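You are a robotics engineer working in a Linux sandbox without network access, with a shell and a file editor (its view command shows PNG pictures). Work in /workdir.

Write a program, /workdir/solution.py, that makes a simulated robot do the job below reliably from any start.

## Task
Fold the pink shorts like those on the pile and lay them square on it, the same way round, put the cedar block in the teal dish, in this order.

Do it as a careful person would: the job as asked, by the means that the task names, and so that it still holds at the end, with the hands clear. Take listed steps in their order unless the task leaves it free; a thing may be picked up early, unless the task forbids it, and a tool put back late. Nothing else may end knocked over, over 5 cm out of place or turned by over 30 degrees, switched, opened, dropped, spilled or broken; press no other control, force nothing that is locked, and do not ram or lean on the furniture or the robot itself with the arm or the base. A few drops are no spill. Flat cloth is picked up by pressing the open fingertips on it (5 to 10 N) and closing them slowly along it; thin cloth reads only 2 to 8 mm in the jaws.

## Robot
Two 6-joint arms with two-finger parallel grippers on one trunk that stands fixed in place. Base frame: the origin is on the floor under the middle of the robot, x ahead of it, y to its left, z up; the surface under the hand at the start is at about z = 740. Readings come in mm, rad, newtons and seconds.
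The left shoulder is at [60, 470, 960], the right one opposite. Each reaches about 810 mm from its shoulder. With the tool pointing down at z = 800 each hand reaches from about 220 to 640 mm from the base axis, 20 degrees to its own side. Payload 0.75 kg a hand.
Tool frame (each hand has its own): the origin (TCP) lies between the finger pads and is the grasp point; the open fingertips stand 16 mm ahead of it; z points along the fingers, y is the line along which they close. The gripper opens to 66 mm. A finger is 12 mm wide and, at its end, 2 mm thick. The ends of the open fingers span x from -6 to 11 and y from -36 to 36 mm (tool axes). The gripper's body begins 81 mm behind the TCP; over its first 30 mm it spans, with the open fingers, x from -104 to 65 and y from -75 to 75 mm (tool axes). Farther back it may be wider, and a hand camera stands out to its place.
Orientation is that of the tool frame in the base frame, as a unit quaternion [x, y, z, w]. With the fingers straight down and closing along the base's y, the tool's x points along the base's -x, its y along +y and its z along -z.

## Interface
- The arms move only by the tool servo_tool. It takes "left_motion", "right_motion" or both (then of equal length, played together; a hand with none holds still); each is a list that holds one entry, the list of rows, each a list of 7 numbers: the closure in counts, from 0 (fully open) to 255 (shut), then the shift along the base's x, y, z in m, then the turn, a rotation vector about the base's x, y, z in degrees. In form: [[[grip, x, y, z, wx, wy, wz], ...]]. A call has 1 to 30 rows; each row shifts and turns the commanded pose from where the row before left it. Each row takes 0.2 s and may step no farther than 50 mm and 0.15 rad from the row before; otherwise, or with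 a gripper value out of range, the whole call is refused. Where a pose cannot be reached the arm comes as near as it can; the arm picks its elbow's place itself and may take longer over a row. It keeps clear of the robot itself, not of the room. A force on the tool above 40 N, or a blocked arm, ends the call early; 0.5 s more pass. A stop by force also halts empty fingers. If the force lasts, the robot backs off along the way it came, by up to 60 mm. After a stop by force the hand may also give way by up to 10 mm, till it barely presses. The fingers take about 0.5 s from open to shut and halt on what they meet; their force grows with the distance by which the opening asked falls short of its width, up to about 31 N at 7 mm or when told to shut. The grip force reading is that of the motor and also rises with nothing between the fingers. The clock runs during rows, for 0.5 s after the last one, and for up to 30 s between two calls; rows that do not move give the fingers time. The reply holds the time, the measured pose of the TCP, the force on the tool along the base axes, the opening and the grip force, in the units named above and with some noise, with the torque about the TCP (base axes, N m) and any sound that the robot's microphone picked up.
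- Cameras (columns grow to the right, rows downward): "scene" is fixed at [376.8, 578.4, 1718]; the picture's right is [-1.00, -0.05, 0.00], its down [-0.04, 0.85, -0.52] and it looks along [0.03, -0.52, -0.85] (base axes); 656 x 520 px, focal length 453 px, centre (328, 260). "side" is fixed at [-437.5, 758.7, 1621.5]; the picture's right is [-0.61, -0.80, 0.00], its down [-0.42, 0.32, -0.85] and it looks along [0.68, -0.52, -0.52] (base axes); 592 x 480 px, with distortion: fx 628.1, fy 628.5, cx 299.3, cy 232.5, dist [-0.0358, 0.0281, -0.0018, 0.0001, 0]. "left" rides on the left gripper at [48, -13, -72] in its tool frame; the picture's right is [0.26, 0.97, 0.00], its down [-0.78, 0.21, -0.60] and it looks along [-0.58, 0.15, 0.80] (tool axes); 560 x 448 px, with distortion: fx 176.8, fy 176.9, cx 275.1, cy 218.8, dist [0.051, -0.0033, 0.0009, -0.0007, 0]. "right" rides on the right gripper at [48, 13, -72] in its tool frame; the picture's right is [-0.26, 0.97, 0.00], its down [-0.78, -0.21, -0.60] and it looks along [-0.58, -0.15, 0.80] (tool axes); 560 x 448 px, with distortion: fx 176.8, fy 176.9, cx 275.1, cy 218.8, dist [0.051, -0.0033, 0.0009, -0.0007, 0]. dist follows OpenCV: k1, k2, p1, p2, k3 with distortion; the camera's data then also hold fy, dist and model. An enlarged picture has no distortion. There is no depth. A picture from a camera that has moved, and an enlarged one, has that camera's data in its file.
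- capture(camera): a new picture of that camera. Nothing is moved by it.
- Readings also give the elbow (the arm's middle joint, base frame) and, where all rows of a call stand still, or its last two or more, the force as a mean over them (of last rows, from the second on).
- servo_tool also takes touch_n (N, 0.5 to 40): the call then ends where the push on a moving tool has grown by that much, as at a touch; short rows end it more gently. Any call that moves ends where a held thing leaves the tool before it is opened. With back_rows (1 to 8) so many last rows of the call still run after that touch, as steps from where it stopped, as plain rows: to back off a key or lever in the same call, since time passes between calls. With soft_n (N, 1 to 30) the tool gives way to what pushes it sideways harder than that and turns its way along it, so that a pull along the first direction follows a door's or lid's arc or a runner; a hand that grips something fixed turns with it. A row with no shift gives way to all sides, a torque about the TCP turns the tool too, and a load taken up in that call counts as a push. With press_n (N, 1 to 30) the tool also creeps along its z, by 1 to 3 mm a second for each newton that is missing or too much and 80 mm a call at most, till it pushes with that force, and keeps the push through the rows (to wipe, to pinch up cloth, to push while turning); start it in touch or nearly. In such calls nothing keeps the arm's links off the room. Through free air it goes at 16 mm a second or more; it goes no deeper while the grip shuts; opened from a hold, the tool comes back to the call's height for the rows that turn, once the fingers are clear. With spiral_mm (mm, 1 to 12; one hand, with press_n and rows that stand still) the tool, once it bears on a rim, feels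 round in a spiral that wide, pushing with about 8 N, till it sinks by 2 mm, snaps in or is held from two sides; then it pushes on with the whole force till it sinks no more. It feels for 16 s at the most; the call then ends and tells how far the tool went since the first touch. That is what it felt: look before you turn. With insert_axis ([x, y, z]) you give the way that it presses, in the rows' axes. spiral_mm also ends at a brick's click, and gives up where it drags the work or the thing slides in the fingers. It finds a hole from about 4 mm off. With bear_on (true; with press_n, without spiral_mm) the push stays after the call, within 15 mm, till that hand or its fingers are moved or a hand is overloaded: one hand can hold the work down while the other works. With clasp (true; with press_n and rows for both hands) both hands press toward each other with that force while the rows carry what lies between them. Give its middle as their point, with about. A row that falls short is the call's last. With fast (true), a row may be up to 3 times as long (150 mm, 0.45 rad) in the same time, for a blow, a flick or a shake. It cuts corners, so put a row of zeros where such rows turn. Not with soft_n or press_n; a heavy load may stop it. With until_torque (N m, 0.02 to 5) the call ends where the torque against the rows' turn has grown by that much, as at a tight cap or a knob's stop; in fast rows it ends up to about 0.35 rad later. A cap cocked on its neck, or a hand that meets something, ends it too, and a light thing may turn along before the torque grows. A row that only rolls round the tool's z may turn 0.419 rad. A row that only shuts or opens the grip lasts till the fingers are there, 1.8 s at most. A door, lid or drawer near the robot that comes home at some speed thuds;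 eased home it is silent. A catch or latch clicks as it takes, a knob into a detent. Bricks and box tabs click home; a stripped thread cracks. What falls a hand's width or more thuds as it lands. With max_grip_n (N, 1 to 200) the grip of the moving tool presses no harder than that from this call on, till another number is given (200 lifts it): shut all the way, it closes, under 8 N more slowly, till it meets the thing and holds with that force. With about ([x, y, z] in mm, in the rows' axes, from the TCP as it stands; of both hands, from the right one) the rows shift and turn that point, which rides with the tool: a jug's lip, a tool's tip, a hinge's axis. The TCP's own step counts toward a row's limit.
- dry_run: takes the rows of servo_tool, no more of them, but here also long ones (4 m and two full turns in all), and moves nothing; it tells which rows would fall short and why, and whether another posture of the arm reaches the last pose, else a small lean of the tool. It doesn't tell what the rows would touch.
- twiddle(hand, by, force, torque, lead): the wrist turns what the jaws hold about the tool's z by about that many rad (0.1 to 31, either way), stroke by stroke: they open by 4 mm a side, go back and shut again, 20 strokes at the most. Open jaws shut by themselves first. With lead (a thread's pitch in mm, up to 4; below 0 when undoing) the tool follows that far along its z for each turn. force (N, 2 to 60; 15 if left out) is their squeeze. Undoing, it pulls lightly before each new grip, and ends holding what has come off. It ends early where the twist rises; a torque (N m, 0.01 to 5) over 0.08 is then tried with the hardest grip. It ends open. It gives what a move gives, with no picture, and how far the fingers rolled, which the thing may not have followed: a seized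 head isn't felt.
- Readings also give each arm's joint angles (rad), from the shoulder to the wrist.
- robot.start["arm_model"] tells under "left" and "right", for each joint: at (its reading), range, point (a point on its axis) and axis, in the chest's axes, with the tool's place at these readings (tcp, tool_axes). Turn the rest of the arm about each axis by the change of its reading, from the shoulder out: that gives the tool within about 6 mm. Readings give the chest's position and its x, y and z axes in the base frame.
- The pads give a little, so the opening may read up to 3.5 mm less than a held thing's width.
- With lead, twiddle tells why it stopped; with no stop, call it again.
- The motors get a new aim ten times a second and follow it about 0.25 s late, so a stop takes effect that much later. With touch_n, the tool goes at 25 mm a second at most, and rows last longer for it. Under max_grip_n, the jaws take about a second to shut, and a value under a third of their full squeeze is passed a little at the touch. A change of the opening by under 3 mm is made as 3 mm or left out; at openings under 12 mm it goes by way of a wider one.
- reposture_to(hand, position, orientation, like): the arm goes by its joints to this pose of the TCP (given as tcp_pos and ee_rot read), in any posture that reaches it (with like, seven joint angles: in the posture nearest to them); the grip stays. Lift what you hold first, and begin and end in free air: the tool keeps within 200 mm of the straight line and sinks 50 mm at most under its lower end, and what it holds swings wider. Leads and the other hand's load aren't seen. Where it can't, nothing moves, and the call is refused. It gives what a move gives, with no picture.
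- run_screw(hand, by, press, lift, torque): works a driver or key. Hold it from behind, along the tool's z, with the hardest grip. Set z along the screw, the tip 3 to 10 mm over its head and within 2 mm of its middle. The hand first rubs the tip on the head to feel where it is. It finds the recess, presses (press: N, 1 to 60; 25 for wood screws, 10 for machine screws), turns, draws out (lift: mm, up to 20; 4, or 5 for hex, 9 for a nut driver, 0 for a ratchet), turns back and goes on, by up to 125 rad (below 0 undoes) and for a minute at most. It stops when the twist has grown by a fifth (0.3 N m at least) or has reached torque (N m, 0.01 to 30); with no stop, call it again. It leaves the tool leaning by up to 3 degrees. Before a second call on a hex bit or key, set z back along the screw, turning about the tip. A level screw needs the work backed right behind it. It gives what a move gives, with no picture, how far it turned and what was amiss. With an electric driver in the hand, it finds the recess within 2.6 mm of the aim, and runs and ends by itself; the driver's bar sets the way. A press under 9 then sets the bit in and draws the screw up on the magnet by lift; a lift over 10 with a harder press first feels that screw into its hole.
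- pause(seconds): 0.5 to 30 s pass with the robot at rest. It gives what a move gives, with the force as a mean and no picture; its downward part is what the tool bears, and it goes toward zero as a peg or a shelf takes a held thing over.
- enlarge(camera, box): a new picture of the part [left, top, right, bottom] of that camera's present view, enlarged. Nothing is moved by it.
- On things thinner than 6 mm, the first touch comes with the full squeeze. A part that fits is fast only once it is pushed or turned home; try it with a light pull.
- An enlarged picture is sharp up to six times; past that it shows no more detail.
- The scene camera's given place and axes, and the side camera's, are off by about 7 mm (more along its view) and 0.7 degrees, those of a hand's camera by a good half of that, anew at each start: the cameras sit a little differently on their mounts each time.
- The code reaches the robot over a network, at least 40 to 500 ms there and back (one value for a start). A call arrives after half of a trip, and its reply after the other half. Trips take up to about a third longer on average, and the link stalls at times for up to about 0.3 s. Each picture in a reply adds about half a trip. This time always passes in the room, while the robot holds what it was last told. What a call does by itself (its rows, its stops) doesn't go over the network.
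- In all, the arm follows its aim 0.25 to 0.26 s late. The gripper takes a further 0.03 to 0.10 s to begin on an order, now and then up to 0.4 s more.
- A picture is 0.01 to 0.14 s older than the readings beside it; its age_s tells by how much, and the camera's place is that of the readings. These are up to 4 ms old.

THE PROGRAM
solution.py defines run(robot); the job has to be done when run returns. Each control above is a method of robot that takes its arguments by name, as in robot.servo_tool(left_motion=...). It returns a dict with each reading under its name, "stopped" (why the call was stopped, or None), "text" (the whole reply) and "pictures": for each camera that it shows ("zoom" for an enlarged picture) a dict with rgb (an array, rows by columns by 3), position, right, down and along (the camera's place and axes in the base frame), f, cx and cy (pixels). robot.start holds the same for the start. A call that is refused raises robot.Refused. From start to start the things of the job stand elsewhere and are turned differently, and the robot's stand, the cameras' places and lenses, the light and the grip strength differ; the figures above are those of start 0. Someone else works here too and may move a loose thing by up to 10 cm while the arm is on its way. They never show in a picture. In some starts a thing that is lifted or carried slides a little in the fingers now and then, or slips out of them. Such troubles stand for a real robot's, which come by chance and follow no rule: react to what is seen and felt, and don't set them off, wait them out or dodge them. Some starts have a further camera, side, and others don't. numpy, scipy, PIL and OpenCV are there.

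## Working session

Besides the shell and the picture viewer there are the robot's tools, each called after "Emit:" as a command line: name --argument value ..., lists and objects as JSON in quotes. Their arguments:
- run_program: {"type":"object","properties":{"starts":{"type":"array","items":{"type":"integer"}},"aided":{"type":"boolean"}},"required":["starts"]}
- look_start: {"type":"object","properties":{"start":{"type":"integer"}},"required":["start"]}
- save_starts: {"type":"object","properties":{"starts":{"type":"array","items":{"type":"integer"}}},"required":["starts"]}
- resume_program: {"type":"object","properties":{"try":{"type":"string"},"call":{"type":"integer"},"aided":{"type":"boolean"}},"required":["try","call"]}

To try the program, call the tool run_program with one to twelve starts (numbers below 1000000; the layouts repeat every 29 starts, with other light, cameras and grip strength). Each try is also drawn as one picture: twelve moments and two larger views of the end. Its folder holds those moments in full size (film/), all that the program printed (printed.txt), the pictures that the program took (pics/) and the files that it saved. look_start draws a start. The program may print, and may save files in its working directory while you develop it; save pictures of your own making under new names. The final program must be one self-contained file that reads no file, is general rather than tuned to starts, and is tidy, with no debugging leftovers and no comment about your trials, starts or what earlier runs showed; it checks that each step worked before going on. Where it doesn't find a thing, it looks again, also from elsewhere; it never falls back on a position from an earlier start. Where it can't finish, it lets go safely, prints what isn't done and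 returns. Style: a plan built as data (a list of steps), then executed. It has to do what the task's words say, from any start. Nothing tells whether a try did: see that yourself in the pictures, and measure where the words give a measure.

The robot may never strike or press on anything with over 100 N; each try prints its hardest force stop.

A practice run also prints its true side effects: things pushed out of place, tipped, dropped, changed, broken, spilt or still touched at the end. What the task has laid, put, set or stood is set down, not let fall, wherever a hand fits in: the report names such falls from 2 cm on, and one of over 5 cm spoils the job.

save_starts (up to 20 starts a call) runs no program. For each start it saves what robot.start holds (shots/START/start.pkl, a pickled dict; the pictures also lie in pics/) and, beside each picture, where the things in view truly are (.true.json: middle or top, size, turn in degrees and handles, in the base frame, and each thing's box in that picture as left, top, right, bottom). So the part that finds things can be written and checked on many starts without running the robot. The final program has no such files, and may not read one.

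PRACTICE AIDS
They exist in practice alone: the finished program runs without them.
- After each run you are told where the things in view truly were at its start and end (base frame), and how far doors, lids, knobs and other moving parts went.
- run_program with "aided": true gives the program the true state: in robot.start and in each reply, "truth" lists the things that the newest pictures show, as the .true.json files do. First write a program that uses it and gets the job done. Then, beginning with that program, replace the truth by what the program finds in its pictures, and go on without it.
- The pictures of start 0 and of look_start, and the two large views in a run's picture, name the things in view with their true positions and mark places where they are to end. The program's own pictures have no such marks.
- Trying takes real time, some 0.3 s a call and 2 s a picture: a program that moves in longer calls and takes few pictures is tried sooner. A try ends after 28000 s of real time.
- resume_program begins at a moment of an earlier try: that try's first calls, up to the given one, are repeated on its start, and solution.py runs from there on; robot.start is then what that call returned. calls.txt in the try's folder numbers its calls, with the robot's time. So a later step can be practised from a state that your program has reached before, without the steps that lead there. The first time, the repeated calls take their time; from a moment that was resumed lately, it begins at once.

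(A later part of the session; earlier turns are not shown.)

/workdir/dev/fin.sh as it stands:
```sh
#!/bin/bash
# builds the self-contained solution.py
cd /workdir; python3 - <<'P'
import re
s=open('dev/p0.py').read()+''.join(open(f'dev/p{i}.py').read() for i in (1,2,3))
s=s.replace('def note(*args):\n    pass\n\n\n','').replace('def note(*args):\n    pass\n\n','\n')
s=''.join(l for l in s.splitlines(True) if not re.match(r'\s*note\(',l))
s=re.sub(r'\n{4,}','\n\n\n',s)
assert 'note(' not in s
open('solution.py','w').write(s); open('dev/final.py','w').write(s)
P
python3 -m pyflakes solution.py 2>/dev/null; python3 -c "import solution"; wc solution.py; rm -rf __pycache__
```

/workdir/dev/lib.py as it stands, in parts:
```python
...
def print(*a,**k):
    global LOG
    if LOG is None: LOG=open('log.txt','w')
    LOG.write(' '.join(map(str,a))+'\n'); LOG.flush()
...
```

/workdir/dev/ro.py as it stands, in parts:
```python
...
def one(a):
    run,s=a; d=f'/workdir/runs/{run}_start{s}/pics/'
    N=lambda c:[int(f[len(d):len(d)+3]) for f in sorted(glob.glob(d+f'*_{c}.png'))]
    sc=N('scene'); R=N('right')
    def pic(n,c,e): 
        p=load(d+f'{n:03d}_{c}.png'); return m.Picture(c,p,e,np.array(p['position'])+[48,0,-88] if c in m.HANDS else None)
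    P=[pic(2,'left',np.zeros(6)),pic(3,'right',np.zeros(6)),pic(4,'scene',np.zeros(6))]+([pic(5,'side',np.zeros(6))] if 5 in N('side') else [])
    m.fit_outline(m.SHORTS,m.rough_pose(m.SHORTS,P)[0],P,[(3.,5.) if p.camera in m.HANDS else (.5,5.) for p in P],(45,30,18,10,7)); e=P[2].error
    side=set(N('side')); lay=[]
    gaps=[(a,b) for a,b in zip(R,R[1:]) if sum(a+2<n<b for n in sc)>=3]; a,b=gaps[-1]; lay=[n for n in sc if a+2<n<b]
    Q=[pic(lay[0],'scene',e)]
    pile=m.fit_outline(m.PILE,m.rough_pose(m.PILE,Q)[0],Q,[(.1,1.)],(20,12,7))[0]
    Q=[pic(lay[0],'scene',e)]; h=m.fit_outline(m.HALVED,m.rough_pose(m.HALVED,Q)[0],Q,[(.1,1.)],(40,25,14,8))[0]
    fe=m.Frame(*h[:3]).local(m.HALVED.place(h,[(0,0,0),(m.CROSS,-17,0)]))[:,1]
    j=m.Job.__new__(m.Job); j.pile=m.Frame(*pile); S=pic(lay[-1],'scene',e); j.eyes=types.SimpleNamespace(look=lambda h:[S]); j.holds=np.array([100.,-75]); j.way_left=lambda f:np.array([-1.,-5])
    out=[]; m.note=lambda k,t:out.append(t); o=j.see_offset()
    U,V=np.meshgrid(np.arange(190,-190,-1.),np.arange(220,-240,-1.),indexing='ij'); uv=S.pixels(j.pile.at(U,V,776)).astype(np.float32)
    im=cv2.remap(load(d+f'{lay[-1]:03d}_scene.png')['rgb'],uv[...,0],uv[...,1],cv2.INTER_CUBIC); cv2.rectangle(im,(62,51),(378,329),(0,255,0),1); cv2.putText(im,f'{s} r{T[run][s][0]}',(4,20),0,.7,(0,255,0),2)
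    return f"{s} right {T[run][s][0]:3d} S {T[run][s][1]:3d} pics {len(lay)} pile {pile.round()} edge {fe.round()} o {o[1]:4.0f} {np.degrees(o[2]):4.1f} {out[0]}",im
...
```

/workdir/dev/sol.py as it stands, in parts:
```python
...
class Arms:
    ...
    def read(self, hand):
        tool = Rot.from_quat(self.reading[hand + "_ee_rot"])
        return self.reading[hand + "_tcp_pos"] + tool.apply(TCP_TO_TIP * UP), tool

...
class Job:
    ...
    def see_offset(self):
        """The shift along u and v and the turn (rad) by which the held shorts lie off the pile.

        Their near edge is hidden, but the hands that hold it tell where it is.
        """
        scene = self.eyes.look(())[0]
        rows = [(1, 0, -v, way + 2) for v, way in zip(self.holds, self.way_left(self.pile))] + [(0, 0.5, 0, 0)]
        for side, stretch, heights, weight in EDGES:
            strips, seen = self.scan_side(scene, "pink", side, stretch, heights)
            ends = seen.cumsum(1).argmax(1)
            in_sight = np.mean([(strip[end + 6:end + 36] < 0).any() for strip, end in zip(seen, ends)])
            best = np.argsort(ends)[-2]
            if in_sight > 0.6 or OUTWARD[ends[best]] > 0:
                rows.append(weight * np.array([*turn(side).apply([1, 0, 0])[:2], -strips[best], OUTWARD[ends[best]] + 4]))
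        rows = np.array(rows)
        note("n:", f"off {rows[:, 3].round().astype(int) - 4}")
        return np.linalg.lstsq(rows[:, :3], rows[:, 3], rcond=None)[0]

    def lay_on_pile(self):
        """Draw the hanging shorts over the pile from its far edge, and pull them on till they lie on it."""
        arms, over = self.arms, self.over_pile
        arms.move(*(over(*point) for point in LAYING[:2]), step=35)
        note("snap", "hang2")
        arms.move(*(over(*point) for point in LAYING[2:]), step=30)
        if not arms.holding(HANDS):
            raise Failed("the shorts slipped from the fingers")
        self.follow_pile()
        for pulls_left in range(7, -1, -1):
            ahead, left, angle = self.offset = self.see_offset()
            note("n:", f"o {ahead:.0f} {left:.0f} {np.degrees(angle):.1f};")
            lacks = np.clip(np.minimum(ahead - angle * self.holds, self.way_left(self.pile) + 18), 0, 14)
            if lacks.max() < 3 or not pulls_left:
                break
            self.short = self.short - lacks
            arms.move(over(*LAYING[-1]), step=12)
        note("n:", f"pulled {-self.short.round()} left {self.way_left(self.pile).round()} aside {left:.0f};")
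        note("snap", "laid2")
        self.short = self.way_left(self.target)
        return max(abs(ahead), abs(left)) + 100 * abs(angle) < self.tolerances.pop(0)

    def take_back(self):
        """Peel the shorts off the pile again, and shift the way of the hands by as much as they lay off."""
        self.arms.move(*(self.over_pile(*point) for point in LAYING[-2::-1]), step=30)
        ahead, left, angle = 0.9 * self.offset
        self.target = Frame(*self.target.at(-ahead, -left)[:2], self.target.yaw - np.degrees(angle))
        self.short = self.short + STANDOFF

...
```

View /workdir/dev/v.png

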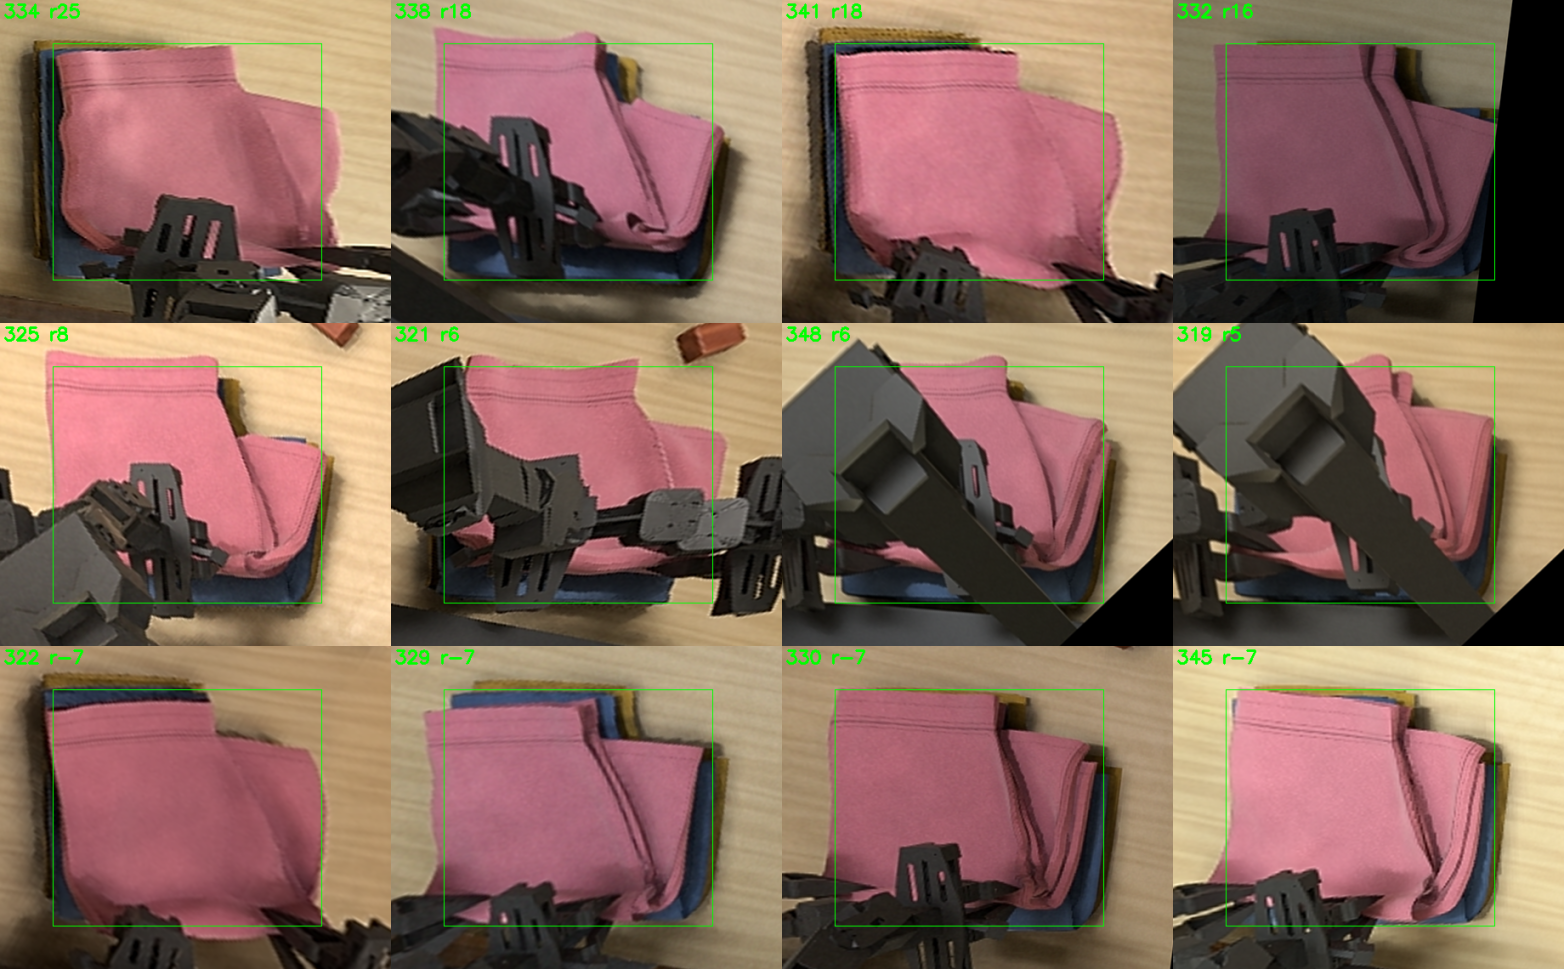

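```bash
cd /workdir; python3 - <<'E'
import glob,re,numpy as np
F=[];S=[]
for d in sorted(sum([glob.glob(f'/workdir/runs/{r}_start*') for r in ('042','043','046','050')],[])):
    L=open(d+'/log.txt').read()
    o=[np.array(x.split(),float) for x in re.findall(r'n: o ([^;]*);\n n: pulled',L)]
    if o: F.append(o[0])
    if len(o)>1: S.append(o[1]); print(d[14:],o)
F,S=np.array(F),np.array(S); print('first',F.mean(0).round(1),F.std(0).round(1),'last 12',F[-12:].mean(0).round(1),'second',S.mean(0).round(1),S.std(0).round(1))
for t in (6,6.5,7,8,9): print(t,(np.maximum(abs(F[:,0]),abs(F[:,1]-F[:,1].mean()))+1.745*abs(F[:,2])<t).mean().round(2),(np.maximum(abs(S[:,0]),abs(S[:,1]))+1.745*abs(S[:,2])<t).mean().round(2))
E
ls runs/052_start348/pics/*_scene.png | sed 's/.*\///; s/_scene.png//' | tr '\n' ' '; echo; awk '{if($4=="servo_tool"){printf "%s:%.1f ",$1,$2-p} else printf "| "; p=$2}' runs/052_start348/calls.txt; grep -n "^EDGES" -B3 -A2 dev/p3.py; grep -n "tolerances\|fold_edge.max()) / 2" dev/p3.py
```

```text
043_start273 [array([-1. , -7. ,  1.6]), array([ 0. , -3. , -0.2])]
043_start276 [array([ -2. , -25. ,  -1.1]), array([-1. , -3. ,  0.1])]
043_start277 [array([ 1. , -8. , -0.8]), array([ 1. , -3. , -0.9])]
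043_start278 [array([ -1. , -10. ,  -2.1]), array([ 1. , -8. ,  0.7])]
043_start279 [array([-3. ,  8. ,  2.1]), array([-1. ,  2. ,  0.1])]
046_start281 [array([  2. , -17. ,   0.6]), array([-1. , -2. , -1.5])]
046_start285 [array([-3. , -8. ,  2.3]), array([ 0. , -4. , -0.9])]
046_start288 [array([ 0.,  8., -2.]), array([ 1. , -1. , -1.2])]
046_start289 [array([ -4. , -12. ,  -3.8]), array([-1. ,  0. ,  0.2])]
046_start292 [array([-1. , -8. , -1.4]), array([ 0. , -0. , -1.1])]
046_start293 [array([ 1. , -8. , -0.9]), array([ 1. , -3. , -1.1])]
050_start203 [array([-0. , 17. , -1.1]), array([0. , 0. , 0.5])]
050_start283 [array([ 0. , -8. , -1.1]), array([ 0., -3., -1.])]
050_start309 [array([ 0. , -9. ,  0.1]), array([ 3., -1., -0.])]
050_start310 [array([ -0. , -12. ,  -0.4]), array([-0. , -3. , -0.8])]
050_start6 [array([-0. , -8. , -0.9]), array([-0. , -4. , -0.5])]
first [-0.4 -3.  -0.3] [1.4 7.6 1.4] last 12 [-0.6 -1.8 -0.7] second [ 0.2 -2.2 -0.5] [1.  2.2 0.7]
6 0.3 0.94
6.5 0.42 0.94
7 0.55 0.94
8 0.65 0.94
9 0.68 0.94
000 004 008 021 034 045 056 061 073 085 089 106 108 111 114 117 123 125 128 131 134 137 147 158 169 174 179 195 200 208 217 
1:1.9 | | | | 6:2.5 | | | 10:2.6 11:1.3 12:1.2 13:0.9 14:1.5 15:1.1 16:2.0 | | | | 21:3.5 22:1.3 23:1.2 24:0.9 25:1.5 26:1.1 27:2.1 | | | | 32:3.4 33:1.3 34:0.9 35:0.8 36:2.9 37:2.2 | | | 41:4.0 42:4.0 43:1.0 44:1.4 45:1.3 46:3.7 47:2.0 | | 50:2.9 51:1.1 | | | 55:4.6 56:1.0 57:1.4 58:1.1 59:1.1 60:1.7 61:3.0 | | | 65:4.9 66:0.8 67:1.3 68:1.1 69:1.1 70:1.7 71:3.1 | | | 75:2.5 76:2.0 | | 79:3.1 80:3.8 81:1.2 82:1.7 83:1.0 84:1.9 85:1.3 86:2.5 87:1.3 88:2.5 89:2.9 90:3.5 | | | | 95:1.4 | | 98:1.3 | | 101:1.1 | | 104:4.3 105:1.3 106:3.6 | | | | 111:1.3 | | 114:1.3 | | 117:1.1 | | 120:1.1 | | 123:6.1 124:2.8 125:1.5 126:0.9 127:1.5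 128:3.3 | | | 132:4.3 133:0.9 134:1.3 135:1.1 136:1.1 137:1.7 138:3.0 | | | 142:5.4 143:0.8 144:1.5 145:1.1 146:1.2 147:1.7 148:2.9 | | | 152:1.8 153:1.5 | | | 157:2.2 158:2.9 | | | 162:2.2 163:1.2 164:1.9 165:1.1 166:2.3 167:2.2 168:1.5 169:0.9 170:1.1 171:1.3 172:3.4 173:2.7 | | | 177:1.9 178:3.2 | | | 182:2.2 183:1.3 184:1.7 185:1.1 186:2.8 | | | 190:1.8 191:1.5 192:1.9 193:1.3 194:0.9 195:1.2 | | | 199:2.0 200:1.5 15-LAYING = [(201, HANG + 55, 45), (226, HANG + 20, 45), (221, HANG - 20, 45), (113, HANG / 2, 36), (20, 34, 15), (0, 22, 10)]
16-# Where the laid shorts are measured: the side of the pile, the stretch along it, the height of the cloth's
17-# silhouette as seen from within and from without, and the weight of that measure.
18:EDGES = [(90, (-10, 70), (20, 3), 1.0), (90, (-135, -30), (20, 3), 1.0), (-90, (-70, 90), (14, 2), 1.4),
19-         (0, (60, 150), (18, 12), 1.0), (0, (-40, 50), (22, 14), 1.0)]
20-OUTWARD = np.arange(-60, 80)                    # how far beyond a side of the pile is looked
45:        self.least_hold, self.tolerances, self.misses = 4.2, [9.0, 12.0, np.inf], 0
384:        self.holds = self.holds + (PILE_SIZE[1] - self.fold_edge.max()) / 2 + 7
452:        return max(abs(ahead), abs(left)) + 100 * abs(angle) < self.tolerances.pop(0)
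```

```bash
cd /workdir; python3 - <<'E'
s=open('dev/p3.py').read()
def rep(a,b):
    global s
    assert s.count(a)==1,a
    s=s.replace(a,b)
rep('''# Where the laid shorts are measured: the side of the pile, the stretch along it, the height of the cloth's
# silhouette as seen from within and from without, and the weight of that measure.
EDGES = [(90, (-10, 70), (20, 3), 1.0), (90, (-135, -30), (20, 3), 1.0), (-90, (-70, 90), (14, 2), 1.4),
         (0, (60, 150), (18, 12), 1.0), (0, (-40, 50), (22, 14), 1.0)]
''','''# Where the laid shorts are measured: the side of the pile, the stretch along it, the height of the cloth's silhouette
# as seen from within and from without, the margin to keep (more for the hem's drooping corner), and the weight.
EDGES = [(90, (-10, 70), (20, 3), 4, 1.0), (90, (-135, -30), (20, 3), 4, 1.0), (-90, (-70, 90), (14, 2), 7, 1.4),
         (0, (60, 150), (18, 12), 4, 1.0), (0, (-40, 50), (22, 14), 4, 1.0)]
''')
rep("for side, stretch, heights, weight in EDGES:","for side, stretch, heights, margin, weight in EDGES:")
rep("OUTWARD[ends[best]] + 4]))","OUTWARD[ends[best]] + margin]))")
rep("[9.0, 12.0, np.inf]","[6.5, 7.5, np.inf]")
rep("self.fold_edge.max()) / 2 + 7","self.fold_edge.max()) / 2 + 11")
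rep("ahead, left, angle = 0.9 * self.offset","ahead, left, angle = self.offset")
open('dev/p3.py','w').write(s)
E
cat dev/p1.py dev/p2.py dev/p3.py > dev/sol.py; bash dev/fin.sh; diff dev/final_052.py solution.py; sed -i 's/^A=sorted(\(.*\))$/A=sorted(\1)[:12]/' dev/ro.py; python3 dev/ro.py; cp solution.py dev/final_053.py; cp dev/p3.py dev/p3_053.py
```

```text
 1236  8247 66894 solution.py
597,600c597,600
< # Where the laid shorts are measured: the side of the pile, the stretch along it, the height of the cloth's
< # silhouette as seen from within and from without, and the weight of that measure.
< EDGES = [(90, (-10, 70), (20, 3), 1.0), (90, (-135, -30), (20, 3), 1.0), (-90, (-70, 90), (14, 2), 1.4),
<          (0, (60, 150), (18, 12), 1.0), (0, (-40, 50), (22, 14), 1.0)]
---
> # Where the laid shorts are measured: the side of the pile, the stretch along it, the height of the cloth's silhouette
> # as seen from within and from without, the margin to keep (more for the hem's drooping corner), and the weight.
> EDGES = [(90, (-10, 70), (20, 3), 4, 1.0), (90, (-135, -30), (20, 3), 4, 1.0), (-90, (-70, 90), (14, 2), 7, 1.4),
>          (0, (60, 150), (18, 12), 4, 1.0), (0, (-40, 50), (22, 14), 4, 1.0)]
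626c626
<         self.least_hold, self.tolerances, self.misses = 4.2, [9.0, 12.0, np.inf], 0
---
>         self.least_hold, self.tolerances, self.misses = 4.2, [6.5, 7.5, np.inf], 0
956c956
<         self.holds = self.holds + (PILE_SIZE[1] - self.fold_edge.max()) / 2 + 7
---
>         self.holds = self.holds + (PILE_SIZE[1] - self.fold_edge.max()) / 2 + 11
992c992
<         for side, stretch, heights, weight in EDGES:
---
>         for side, stretch, heights, margin, weight in EDGES:
998c998
<                 rows.append(weight * np.array([*turn(side).apply([1, 0, 0])[:2], -strips[best], OUTWARD[ends[best]] + 4]))
---
>                 rows.append(weight * np.array([*turn(side).apply([1, 0, 0])[:2], -strips[best], OUTWARD[ends[best]] + margin]))
1023c1023
<         ahead, left, angle = 0.9 * self.offset
---
>         ahead, left, angle = self.offset
334 right  25 S  -9 pics 6 pile [ 389. -224.    8.] edge [ -4. -26.] o   -7  0.8 off [-3 -7 -4 -8 -3 14 -8 -5]
338 right  18 S  -3 pics 6 pile [ 383. -197.   11.] edge [-24. -32.] o   -9 -2.3 off [-3 -7 -4 -6 18  6 -2]
341 right  18 S  -4 pics 6 pile [ 385. -218.    7.] edge [  3. -23.] o   -8  1.0 off [-3 -7 -4 -9  0 17 -3  0]
332 right  16 S  -6 pics 6 pile [ 372. -205.    6.] edge [-27. -35.] o    0 -0.2 off [-3 -7 -4 -5 -3 -3 -1]
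325 right   8 S  -7 pics 13 pile [ 380. -216.   10.] edge [-11. -29.] o   -4 -1.8 off [-3 -7 -4 -2  9 10  2]
321 right   6 S -19 pics 7 pile [ 383. -203.   10.] edge [ -1. -31.] o   -6 -2.4 off [-3 -7 -4  9  4 -4]
348 right   6 S -13 pics 12 pile [ 355. -204.    4.] edge [-12. -33.] o  -10 -1.3 off [-3 -7 -4 13 -2]
319 right   5 S -31 pics 11 pile [ 345. -201.    3.] edge [-21. -37.] o   -4 -1.4 off [-3 -7 -4  3]
324 right   4 S   1 pics 7 pile [ 325. -215.    8.] edge [ -3. -27.] o   -3  3.1 off [-3 -7 -4 11 10 -5 -3]
333 right   4 S  -3 pics 6 pile [ 386. -190.    8.] edge [-22. -37.] o   -5 -1.9 off [-3 -7 -4  6  0 -2]
328 right   3 S -18 pics 11 pile [ 385. -197.    6.] edge [-21. -34.] o   -2 -1.6 off [-3 -7 -4 -2 -9  2 -4 -4]
339 right   3 S -11 pics 6 pile [ 381. -193.    6.] edge [-28. -42.] o   -4  0.9 off [ -3  -7  -4 -14  -7  -3  -5  -2]
```

```bash
cd /workdir; cmp solution.py dev/final_053.py && echo same; wc -l solution.py; ls runs | tail -5
```

```text
same
1236 solution.py
052_start341
052_start343
052_start345
052_start348
052_start353
```

Emit:
run_program --starts '[337,340,342,344,346,347,349,350,351,352,354,355]'

```text
start 337: the program ran to its end; ended at 249 s after 202 calls; force stops 0; side effects: none; picture: runs/053_start337/film.png
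truly, at the start (base frame, mm): pink shorts middle [426.0, -10.0, 743.0], its own corners (two of the hem, then the upper outer ends) [[188.0, -327.0, 746.0], [188.0, 307.0, 746.0], [668.0, 189.0, 746.0], [667.0, -205.0, 750.0]], the middle of its top edge [668.0, -10.0, 743.0], 100% lying open; cedar block middle [638.0, -454.0, 751.0], turned -39.0 degrees; teal dish top [405.0, 386.0, 744.0], turned -125.0 degrees; teal dish middle [405.0, 386.0, 751.0], turned -125.0 degrees
truly, at the end (base frame, mm): pink shorts middle [349.0, -499.0, 781.0], its own corners (two of the hem, then the upper outer ends) [[396.0, -622.0, 775.0], [434.0, -668.0, 777.0], [491.0, -565.0, 773.0], [501.0, -539.0, 792.0]], the middle of its top edge [498.0, -369.0, 774.0], 32% lying open; cedar block middle [403.0, 381.0, 755.0], turned 161.0 degrees; teal dish top [405.0, 386.0, 744.0], turned -125.0 degrees; folded blue shorts middle [367.0, -518.0, 764.0], turned -90.0 degrees; teal dish middle [405.0, 386.0, 751.0], turned -125.0 degrees; folded yellow shorts middle [374.0, -518.0, 748.0], turned -92.0 degrees

start 340: the program ran to its end; ended at 356 s after 206 calls; force stops 0; side effects: none; picture: runs/053_start340/film.png
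truly, at the start (base frame, mm): pink shorts middle [426.0, 40.0, 743.0], its own corners (two of the hem, then the upper outer ends) [[188.0, -277.0, 746.0], [188.0, 357.0, 746.0], [668.0, 239.0, 746.0], [667.0, -155.0, 750.0]], the middle of its top edge [668.0, 40.0, 743.0], 100% lying open; cedar block middle [719.0, -252.0, 751.0], turned -98.0 degrees; teal dish top [638.0, 364.0, 744.0], turned -117.0 degrees; folded blue shorts middle [342.0, -457.0, 764.0], turned -80.0 degrees; folded yellow shorts middle [349.0, -462.0, 748.0], turned -83.0 degrees; teal dish middle [638.0, 364.0, 751.0], turned -117.0 degrees
truly, at the end (base frame, mm): pink shorts middle [331.0, -450.0, 781.0], its own corners (two of the hem, then the upper outer ends) [[432.0, -592.0, 773.0], [439.0, -598.0, 786.0], [484.0, -461.0, 773.0], [488.0, -481.0, 789.0]], the middle of its top edge [447.0, -290.0, 791.0], 30% lying open; cedar block middle [638.0, 362.0, 755.0], turned -11.0 degrees; teal dish top [638.0, 364.0, 744.0], turned -117.0 degrees; folded blue shorts middle [346.0, -460.0, 764.0], turned -77.0 degrees; folded yellow shorts middle [358.0, -448.0, 748.0], turned -80.0 degrees; teal dish middle [638.0, 364.0, 751.0], turned -117.0 degrees

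start 342: the program ran to its end; ended at 294 s after 236 calls; force stops 0; side effects: none; picture: runs/053_start342/film.png
truly, at the start (base frame, mm): pink shorts middle [426.0, -60.0, 743.0], its own corners (two of the hem, then the upper outer ends) [[188.0, -377.0, 746.0], [188.0, 257.0, 746.0], [668.0, 139.0, 746.0], [667.0, -255.0, 750.0]], the middle of its top edge [668.0, -60.0, 743.0], 100% lying open; cedar block middle [629.0, -427.0, 751.0], turned 170.0 degrees; teal dish top [586.0, 275.0, 744.0], turned -64.0 degrees; teal dish middle [586.0, 275.0, 751.0], turned -64.0 degrees; folded blue shorts middle [380.0, -547.0, 764.0], turned -93.0 degrees; folded yellow shorts middle [386.0, -553.0, 748.0], turned -96.0 degrees
truly, at the end (base frame, mm): pink shorts middle [373.0, -525.0, 781.0], its own corners (two of the hem, then the upper outer ends) [[398.0, -648.0, 774.0], [420.0, -710.0, 767.0], [512.0, -601.0, 773.0], [518.0, -571.0, 799.0]], the middle of its top edge [534.0, -404.0, 776.0], 31% lying open; cedar block middle [586.0, 280.0, 755.0], turned -21.0 degrees; teal dish top [591.0, 285.0, 744.0], turned -62.0 degrees; folded blue shorts middle [383.0, -541.0, 764.0], turned -93.0 degrees; folded yellow shorts middle [394.0, -528.0, 748.0], turned -95.0 degrees; teal dish middle [591.0, 285.0, 751.0], turned -62.0 degrees

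start 344: the program ran to its end; ended at 294 s after 218 calls; force stops 0; side effects: none; picture: runs/053_start344/film.png
truly, at the start (base frame, mm): pink shorts middle [426.0, -10.0, 743.0], its own corners (two of the hem, then the upper outer ends) [[188.0, -327.0, 746.0], [188.0, 307.0, 746.0], [668.0, 189.0, 746.0], [667.0, -205.0, 750.0]], the middle of its top edge [668.0, -10.0, 743.0], 100% lying open; cedar block middle [612.0, -456.0, 751.0], turned -160.0 degrees; teal dish top [645.0, 327.0, 744.0], turned -125.0 degrees; folded blue shorts middle [339.0, -521.0, 764.0], turned -89.0 degrees; folded yellow shorts middle [345.0, -526.0, 748.0], turned -92.0 degrees; teal dish middle [645.0, 327.0, 751.0], turned -125.0 degrees
truly, at the end (base frame, mm): pink shorts middle [334.0, -497.0, 782.0], its own corners (two of the hem, then the upper outer ends) [[372.0, -667.0, 773.0], [400.0, -677.0, 782.0], [477.0, -545.0, 769.0], [477.0, -543.0, 799.0]], the middle of its top edge [475.0, -353.0, 777.0], 30% lying open; cedar block middle [651.0, 332.0, 755.0], turned -14.0 degrees; teal dish top [647.0, 334.0, 744.0], turned -125.0 degrees; folded blue shorts middle [338.0, -518.0, 764.0], turned -89.0 degrees; folded yellow shorts middle [348.0, -515.0, 748.0], turned -91.0 degrees; teal dish middle [647.0, 334.0, 751.0], turned -125.0 degrees

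start 346: the program ran to its end; ended at 275 s after 224 calls; force stops 0; side effects: none; picture: runs/053_start346/film.png
truly, at the start (base frame, mm): pink shorts middle [426.0, -10.0, 743.0], its own corners (two of the hem, then the upper outer ends) [[188.0, -327.0, 746.0], [188.0, 307.0, 746.0], [668.0, 189.0, 746.0], [667.0, -205.0, 750.0]], the middle of its top edge [668.0, -10.0, 743.0], 100% lying open; cedar block middle [661.0, -428.0, 751.0], turned -52.0 degrees; teal dish top [617.0, 384.0, 744.0], turned -108.0 degrees; teal dish middle [617.0, 384.0, 751.0], turned -108.0 degrees
truly, at the end (base frame, mm): pink shorts middle [357.0, -481.0, 781.0], its own corners (two of the hem, then the upper outer ends) [[391.0, -628.0, 773.0], [395.0, -650.0, 782.0], [526.0, -516.0, 753.0], [502.0, -528.0, 807.0]], the middle of its top edge [502.0, -338.0, 789.0], 31% lying open; cedar block middle [625.0, 384.0, 755.0], turned 172.0 degrees; teal dish top [617.0, 384.0, 744.0], turned -108.0 degrees; folded blue shorts middle [374.0, -497.0, 764.0], turned -86.0 degrees; folded yellow shorts middle [384.0, -493.0, 748.0], turned -88.0 degrees; teal dish middle [617.0, 384.0, 751.0], turned -108.0 degrees
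The folded shorts seem to lie up to 20 mm off the pile's edges.

start 347: the program ran to its end; ended at 280 s after 195 calls; force stops 0; side effects: none; picture: runs/053_start347/film.png
truly, at the start (base frame, mm): pink shorts middle [426.0, 40.0, 743.0], its own corners (two of the hem, then the upper outer ends) [[188.0, -277.0, 746.0], [188.0, 357.0, 746.0], [668.0, 239.0, 746.0], [667.0, -155.0, 750.0]], the middle of its top edge [668.0, 40.0, 743.0], 100% lying open; cedar block middle [655.0, -400.0, 751.0], turned 0.0 degrees; teal dish top [550.0, 409.0, 744.0], turned -112.0 degrees; folded blue shorts middle [406.0, -473.0, 764.0], turned -90.0 degrees; teal dish middle [550.0, 409.0, 751.0], turned -112.0 degrees; folded yellow shorts middle [412.0, -478.0, 748.0], turned -93.0 degrees
truly, at the end (base frame, mm): pink shorts middle [394.0, -458.0, 782.0], its own corners (two of the hem, then the upper outer ends) [[461.0, -630.0, 772.0], [468.0, -632.0, 794.0], [543.0, -504.0, 772.0], [540.0, -497.0, 797.0]], the middle of its top edge [532.0, -311.0, 780.0], 30% lying open; cedar block middle [550.0, 411.0, 755.0], turned 173.0 degrees; teal dish top [550.0, 409.0, 744.0], turned -112.0 degrees; folded blue shorts middle [406.0, -477.0, 764.0], turned -89.0 degrees; folded yellow shorts middle [414.0, -477.0, 748.0], turned -91.0 degrees; teal dish middle [550.0, 409.0, 751.0], turned -112.0 degrees

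start 349: the program ran to its end; ended at 269 s after 213 calls; force stops 0; side effects: none; picture: runs/053_start349/film.png
truly, at the start (base frame, mm): pink shorts middle [426.0, -10.0, 743.0], its own corners (two of the hem, then the upper outer ends) [[188.0, -327.0, 746.0], [188.0, 307.0, 746.0], [668.0, 189.0, 746.0], [667.0, -205.0, 750.0]], the middle of its top edge [668.0, -10.0, 743.0], 100% lying open; cedar block middle [546.0, -484.0, 751.0], turned 44.0 degrees; teal dish top [602.0, 303.0, 744.0], turned -94.0 degrees; teal dish middle [602.0, 303.0, 751.0], turned -94.0 degrees; folded blue shorts middle [329.0, -504.0, 764.0], turned -86.0 degrees
truly, at the end (base frame, mm): pink shorts middle [327.0, -493.0, 781.0], its own corners (two of the hem, then the upper outer ends) [[396.0, -663.0, 773.0], [403.0, -670.0, 784.0], [478.0, -532.0, 773.0], [478.0, -520.0, 791.0]], the middle of its top edge [457.0, -339.0, 778.0], 30% lying open; cedar block middle [608.0, 311.0, 755.0], turned 164.0 degrees; teal dish top [607.0, 313.0, 744.0], turned -94.0 degrees; folded blue shorts middle [344.0, -514.0, 764.0], turned -82.0 degrees; folded yellow shorts middle [352.0, -511.0, 748.0], turned -85.0 degrees; teal dish middle [607.0, 313.0, 751.0], turned -94.0 degrees

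start 350: the program ran to its end; ended at 265 s after 186 calls; force stops 0; side effects: none; picture: runs/053_start350/film.png
truly, at the start (base frame, mm): pink shorts middle [426.0, -10.0, 743.0], its own corners (two of the hem, then the upper outer ends) [[188.0, -327.0, 746.0], [188.0, 307.0, 746.0], [668.0, 189.0, 746.0], [667.0, -205.0, 750.0]], the middle of its top edge [668.0, -10.0, 743.0], 100% lying open; cedar block middle [604.0, -350.0, 751.0], turned -61.0 degrees; teal dish top [456.0, 394.0, 744.0], turned -90.0 degrees; teal dish middle [456.0, 394.0, 751.0], turned -90.0 degrees; folded blue shorts middle [342.0, -506.0, 764.0], turned -86.0 degrees; folded yellow shorts middle [349.0, -511.0, 748.0], turned -88.0 degrees
truly, at the end (base frame, mm): pink shorts middle [322.0, -486.0, 781.0], its own corners (two of the hem, then the upper outer ends) [[386.0, -662.0, 773.0], [395.0, -652.0, 795.0], [469.0, -531.0, 773.0], [467.0, -544.0, 799.0]], the middle of its top edge [465.0, -350.0, 793.0], 31% lying open; cedar block middle [461.0, 398.0, 755.0], turned 169.0 degrees; teal dish top [456.0, 394.0, 744.0], turned -90.0 degrees; folded blue shorts middle [336.0, -509.0, 764.0], turned -88.0 degrees; folded yellow shorts middle [345.0, -507.0, 748.0], turned -90.0 degrees; teal dish middle [456.0, 394.0, 751.0], turned -90.0 degrees

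start 351: the program ran to its end; ended at 257 s after 189 calls; force stops 0; side effects: none; picture: runs/053_start351/film.png
truly, at the start (base frame, mm): pink shorts middle [426.0, 90.0, 743.0], its own corners (two of the hem, then the upper outer ends) [[188.0, -227.0, 746.0], [188.0, 407.0, 746.0], [668.0, 289.0, 746.0], [667.0, -105.0, 750.0]], the middle of its top edge [668.0, 90.0, 743.0], 100% lying open; cedar block middle [638.0, -433.0, 751.0], turned -116.0 degrees; teal dish top [612.0, 424.0, 744.0], turned -82.0 degrees; folded blue shorts middle [359.0, -423.0, 764.0], turned -89.0 degrees
truly, at the end (base frame, mm): pink shorts middle [337.0, -397.0, 782.0], its own corners (two of the hem, then the upper outer ends) [[362.0, -530.0, 773.0], [415.0, -549.0, 773.0], [485.0, -460.0, 774.0], [489.0, -441.0, 793.0]], the middle of its top edge [487.0, -263.0, 774.0], 31% lying open; cedar block middle [608.0, 420.0, 755.0], turned -5.0 degrees; teal dish top [612.0, 424.0, 744.0], turned -82.0 degrees; folded blue shorts middle [357.0, -421.0, 764.0], turned -90.0 degrees; folded yellow shorts middle [365.0, -420.0, 748.0], turned -93.0 degrees; teal dish middle [612.0, 424.0, 751.0], turned -82.0 degrees

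start 352: the program ran to its end; ended at 215 s after 177 calls; force stops 0; side effects: none; picture: runs/053_start352/film.png
truly, at the start (base frame, mm): pink shorts middle [476.0, 90.0, 743.0], its own corners (two of the hem, then the upper outer ends) [[238.0, -227.0, 746.0], [238.0, 407.0, 746.0], [718.0, 289.0, 746.0], [717.0, -105.0, 750.0]], the middle of its top edge [718.0, 90.0, 743.0], 100% lying open; cedar block middle [651.0, -271.0, 751.0], turned -57.0 degrees; teal dish top [627.0, 440.0, 744.0], turned -99.0 degrees; teal dish middle [627.0, 440.0, 751.0], turned -99.0 degrees; folded blue shorts middle [407.0, -418.0, 764.0], turned -89.0 degrees; folded yellow shorts middle [414.0, -424.0, 748.0], turned -91.0 degrees
truly, at the end (base frame, mm): pink shorts middle [395.0, -399.0, 781.0], its own corners (two of the hem, then the upper outer ends) [[452.0, -548.0, 773.0], [457.0, -582.0, 771.0], [547.0, -451.0, 773.0], [550.0, -431.0, 797.0]], the middle of its top edge [537.0, -254.0, 774.0], 31% lying open; cedar block middle [631.0, 433.0, 755.0], turned 176.0 degrees; teal dish top [627.0, 440.0, 744.0], turned -99.0 degrees; folded blue shorts middle [410.0, -415.0, 764.0], turned -89.0 degrees; folded yellow shorts middle [417.0, -415.0, 748.0], turned -91.0 degrees; teal dish middle [627.0, 440.0, 751.0], turned -99.0 degrees

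start 354: the program ran to its end; ended at 242 s after 193 calls; force stops 0; side effects: none; picture: runs/053_start354/film.png
truly, at the start (base frame, mm): pink shorts middle [476.0, 40.0, 743.0], its own corners (two of the hem, then the upper outer ends) [[238.0, -277.0, 746.0], [238.0, 357.0, 746.0], [718.0, 239.0, 746.0], [717.0, -155.0, 750.0]], the middle of its top edge [718.0, 40.0, 743.0], 100% lying open; cedar block middle [620.0, -338.0, 751.0], turned -118.0 degrees; teal dish top [611.0, 401.0, 744.0], turned -87.0 degrees; teal dish middle [611.0, 401.0, 751.0], turned -87.0 degrees; folded blue shorts middle [372.0, -458.0, 764.0], turned -83.0 degrees; folded yellow shorts middle [379.0, -463.0, 748.0], turned -85.0 degrees
truly, at the end (base frame, mm): pink shorts middle [363.0, -432.0, 782.0], its own corners (two of the hem, then the upper outer ends) [[382.0, -530.0, 773.0], [440.0, -604.0, 776.0], [505.0, -471.0, 773.0], [506.0, -469.0, 804.0]], the middle of its top edge [489.0, -279.0, 781.0], 31% lying open; cedar block middle [619.0, 402.0, 755.0], turned -9.0 degrees; teal dish top [611.0, 401.0, 744.0], turned -87.0 degrees; folded blue shorts middle [372.0, -447.0, 764.0], turned -83.0 degrees; folded yellow shorts middle [381.0, -443.0, 748.0], turned -86.0 degrees; teal dish middle [611.0, 401.0, 751.0], turned -87.0 degrees

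start 355: the program ran to its end; ended at 234 s after 191 calls; force stops 0; side effects: none; picture: runs/053_start355/film.png
truly, at the start (base frame, mm): pink shorts middle [476.0, 40.0, 743.0], its own corners (two of the hem, then the upper outer ends) [[238.0, -277.0, 746.0], [238.0, 357.0, 746.0], [718.0, 239.0, 746.0], [717.0, -155.0, 750.0]], the middle of its top edge [718.0, 40.0, 743.0], 100% lying open; cedar block middle [646.0, -395.0, 751.0], turned -134.0 degrees; teal dish top [451.0, 439.0, 744.0], turned -82.0 degrees; teal dish middle [451.0, 439.0, 751.0], turned -82.0 degrees
truly, at the end (base frame, mm): pink shorts middle [345.0, -428.0, 782.0], its own corners (two of the hem, then the upper outer ends) [[415.0, -577.0, 773.0], [428.0, -599.0, 781.0], [503.0, -458.0, 772.0], [491.0, -459.0, 808.0]], the middle of its top edge [473.0, -270.0, 781.0], 31% lying open; cedar block middle [450.0, 434.0, 755.0], turned -6.0 degrees; teal dish top [451.0, 439.0, 744.0], turned -82.0 degrees; folded blue shorts middle [361.0, -450.0, 764.0], turned -88.0 degrees; folded yellow shorts middle [369.0, -449.0, 748.0], turned -91.0 degrees; teal dish middle [451.0, 439.0, 751.0], turned -82.0 degrees
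```

```bash
cd /workdir; cat dev/uc.py; cat dev/un.py; python3 dev/uv.py 053
```

```text
import sys,numpy as np
sys.path.insert(0,'/workdir/dev'); import sol
# lines: start | pinkmid xy | 5 corners xyz | blue x y yaw
for l in sys.stdin:
    a=[float(x) for x in l.split()]
    if not a: continue
    F=sol.Frame(a[-3],a[-2],a[-1]+90); P=np.array(a[3:18]).reshape(5,3); q=F.local(P)
    print(int(a[0]),'mid',F.local(np.array(a[1:3])).round(),'far',[int(x) for x in q[2:,0]-139],'hem far',[int(x) for x in q[:2,0]-139],'right',[int(x) for x in -q[:2,1]-158.5],'left',int(q[4,1]-158.5),'z',[int(z) for z in P[:,2]-772])
# unaided runs: extents of the final packet along the true pile's axes, from the last scene picture.
# The camera's small error is taken out with the true waistband corner. stdin: start blue x y yaw, far(true max), right(true max)
import sys,glob,numpy as np
sys.path.insert(0,'/workdir/dev'); import sol, json
from geo import load
run=sys.argv[1]
for l in sys.stdin:
    s,x,y,yaw,far,right=map(float,l.split()); d=f'/workdir/runs/{run}_start{int(s)}'
    fs=[f for f in sorted(glob.glob(d+'/pics/*_right.png')) if 1150<json.load(open(f[:-3]+'json'))['position'][2]<1200]
    P=sol.Picture('right',load(fs[0]),np.zeros(6)) if 0 else None
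    out=[]
    for f in fs[-1:]+[g for g in sorted(glob.glob(d+'/pics/*_right.png')) if json.load(open(g[:-3]+'json'))['position'][2]>1200][-1:]:
        P=sol.Picture('right',load(f),np.zeros(6)); X,Y=np.mgrid[100:700:2,-800:100:2]; pts=np.stack([X,Y,X*0+785],-1)
        import cv2
        e=(sol.evidence([P],pts,'pink')>0).astype(np.uint8); e=cv2.morphologyEx(e,cv2.MORPH_OPEN,np.ones((3,3)))
        n,lab,st,_=cv2.connectedComponentsWithStats(e); e=lab==1+st[1:,4].argmax()
        (c,(a,b),ang)=cv2.minAreaRect(pts[e][:,:2].astype(np.float32))
        q=sol.Frame(0,0,yaw+90).local(pts[e]); L,W=np.ptp(q,axis=0)
        out.append(f"{f[-13:-10]} size {L:.0f}x{W:.0f} near {L-278-far:.0f} left {W-317-right:.0f}")
    print(int(s),'far',far,'right',right,*out)
```

```bash
cd /workdir; python3 dev/uc.py <<E
337 349 -499 396 -622 775 434 -668 777 491 -565 773 501 -539 792 498 -369 774 367 -518 -90
340 331 -450 432 -592 773 439 -598 786 484 -461 773 488 -481 789 447 -290 791 346 -460 -77
342 373 -525 398 -648 774 420 -710 767 512 -601 773 518 -571 799 534 -404 776 383 -541 -93
344 334 -497 372 -667 773 400 -677 782 477 -545 769 477 -543 799 475 -353 777 338 -518 -89
346 357 -481 391 -628 773 395 -650 782 526 -516 753 502 -528 807 502 -338 789 374 -497 -86
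347 394 -458 461 -630 772 468 -632 794 543 -504 772 540 -497 797 532 -311 780 406 -477 -89
349 327 -493 396 -663 773 403 -670 784 478 -532 773 478 -520 791 457 -339 778 344 -514 -82
350 322 -486 386 -662 773 395 -652 795 469 -531 773 467 -544 799 465 -350 793 336 -509 -88
351 337 -397 362 -530 773 415 -549 773 485 -460 774 489 -441 793 487 -263 774 357 -421 -90
352 395 -399 452 -548 773 457 -582 771 547 -451 773 550 -431 797 537 -254 774 410 -415 -89
354 363 -432 382 -530 773 440 -604 776 505 -471 773 506 -469 804 489 -279 781 372 -447 -83
355 345 -428 415 -577 773 428 -599 781 503 -458 772 491 -459 808 473 -270 781 361 -450 -88
E
```

```text
337 mid [-18.  19.] far [-15, -5, -8] hem far [-110, -72] right [-54, -8] left -9 z [3, 5, 1, 20, 2]
340 mid [-12.  13.] far [-4, -5, -2] hem far [-84, -79] right [-10, -3] left -15 z [1, 14, 1, 17, 19]
342 mid [-11.  15.] far [-7, -2, 4] hem far [-118, -93] right [-52, 8] left -13 z [2, -5, 1, 27, 4]
344 mid [-4. 21.] far [0, 0, 0] hem far [-107, -79] right [-8, 1] left 4 z [1, 10, -3, 27, 5]
346 mid [-16.  17.] far [11, -13, 0] hem far [-131, -128] right [-26, -4] left -8 z [1, 10, -19, 35, 17]
347 mid [-12.  19.] far [-2, -5, -10] hem far [-86, -79] right [-4, -2] left 5 z [0, 22, 0, 25, 8]
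349 mid [-14.  23.] far [-8, -7, -2] hem far [-108, -102] right [-3, 4] left 0 z [1, 12, 1, 19, 6]
350 mid [-13.  23.] far [-6, -9, -4] hem far [-94, -85] right [-3, -13] left -4 z [1, 23, 1, 27, 21]
351 mid [-20.  24.] far [-11, -7, -9] hem far [-134, -81] right [-49, -30] left 0 z [1, 1, 2, 21, 2]
352 mid [-15.  16.] far [-2, 0, -9] hem far [-99, -94] right [-24, 9] left 0 z [1, -1, 1, 25, 2]
354 mid [-7. 16.] far [-9, -8, -2] hem far [-139, -90] right [-74, 5] left -6 z [1, 4, 1, 32, 9]
355 mid [-15.  23.] far [2, -9, -20] hem far [-89, -77] right [-29, -7] left 17 z [1, 9, 0, 36, 9]
```

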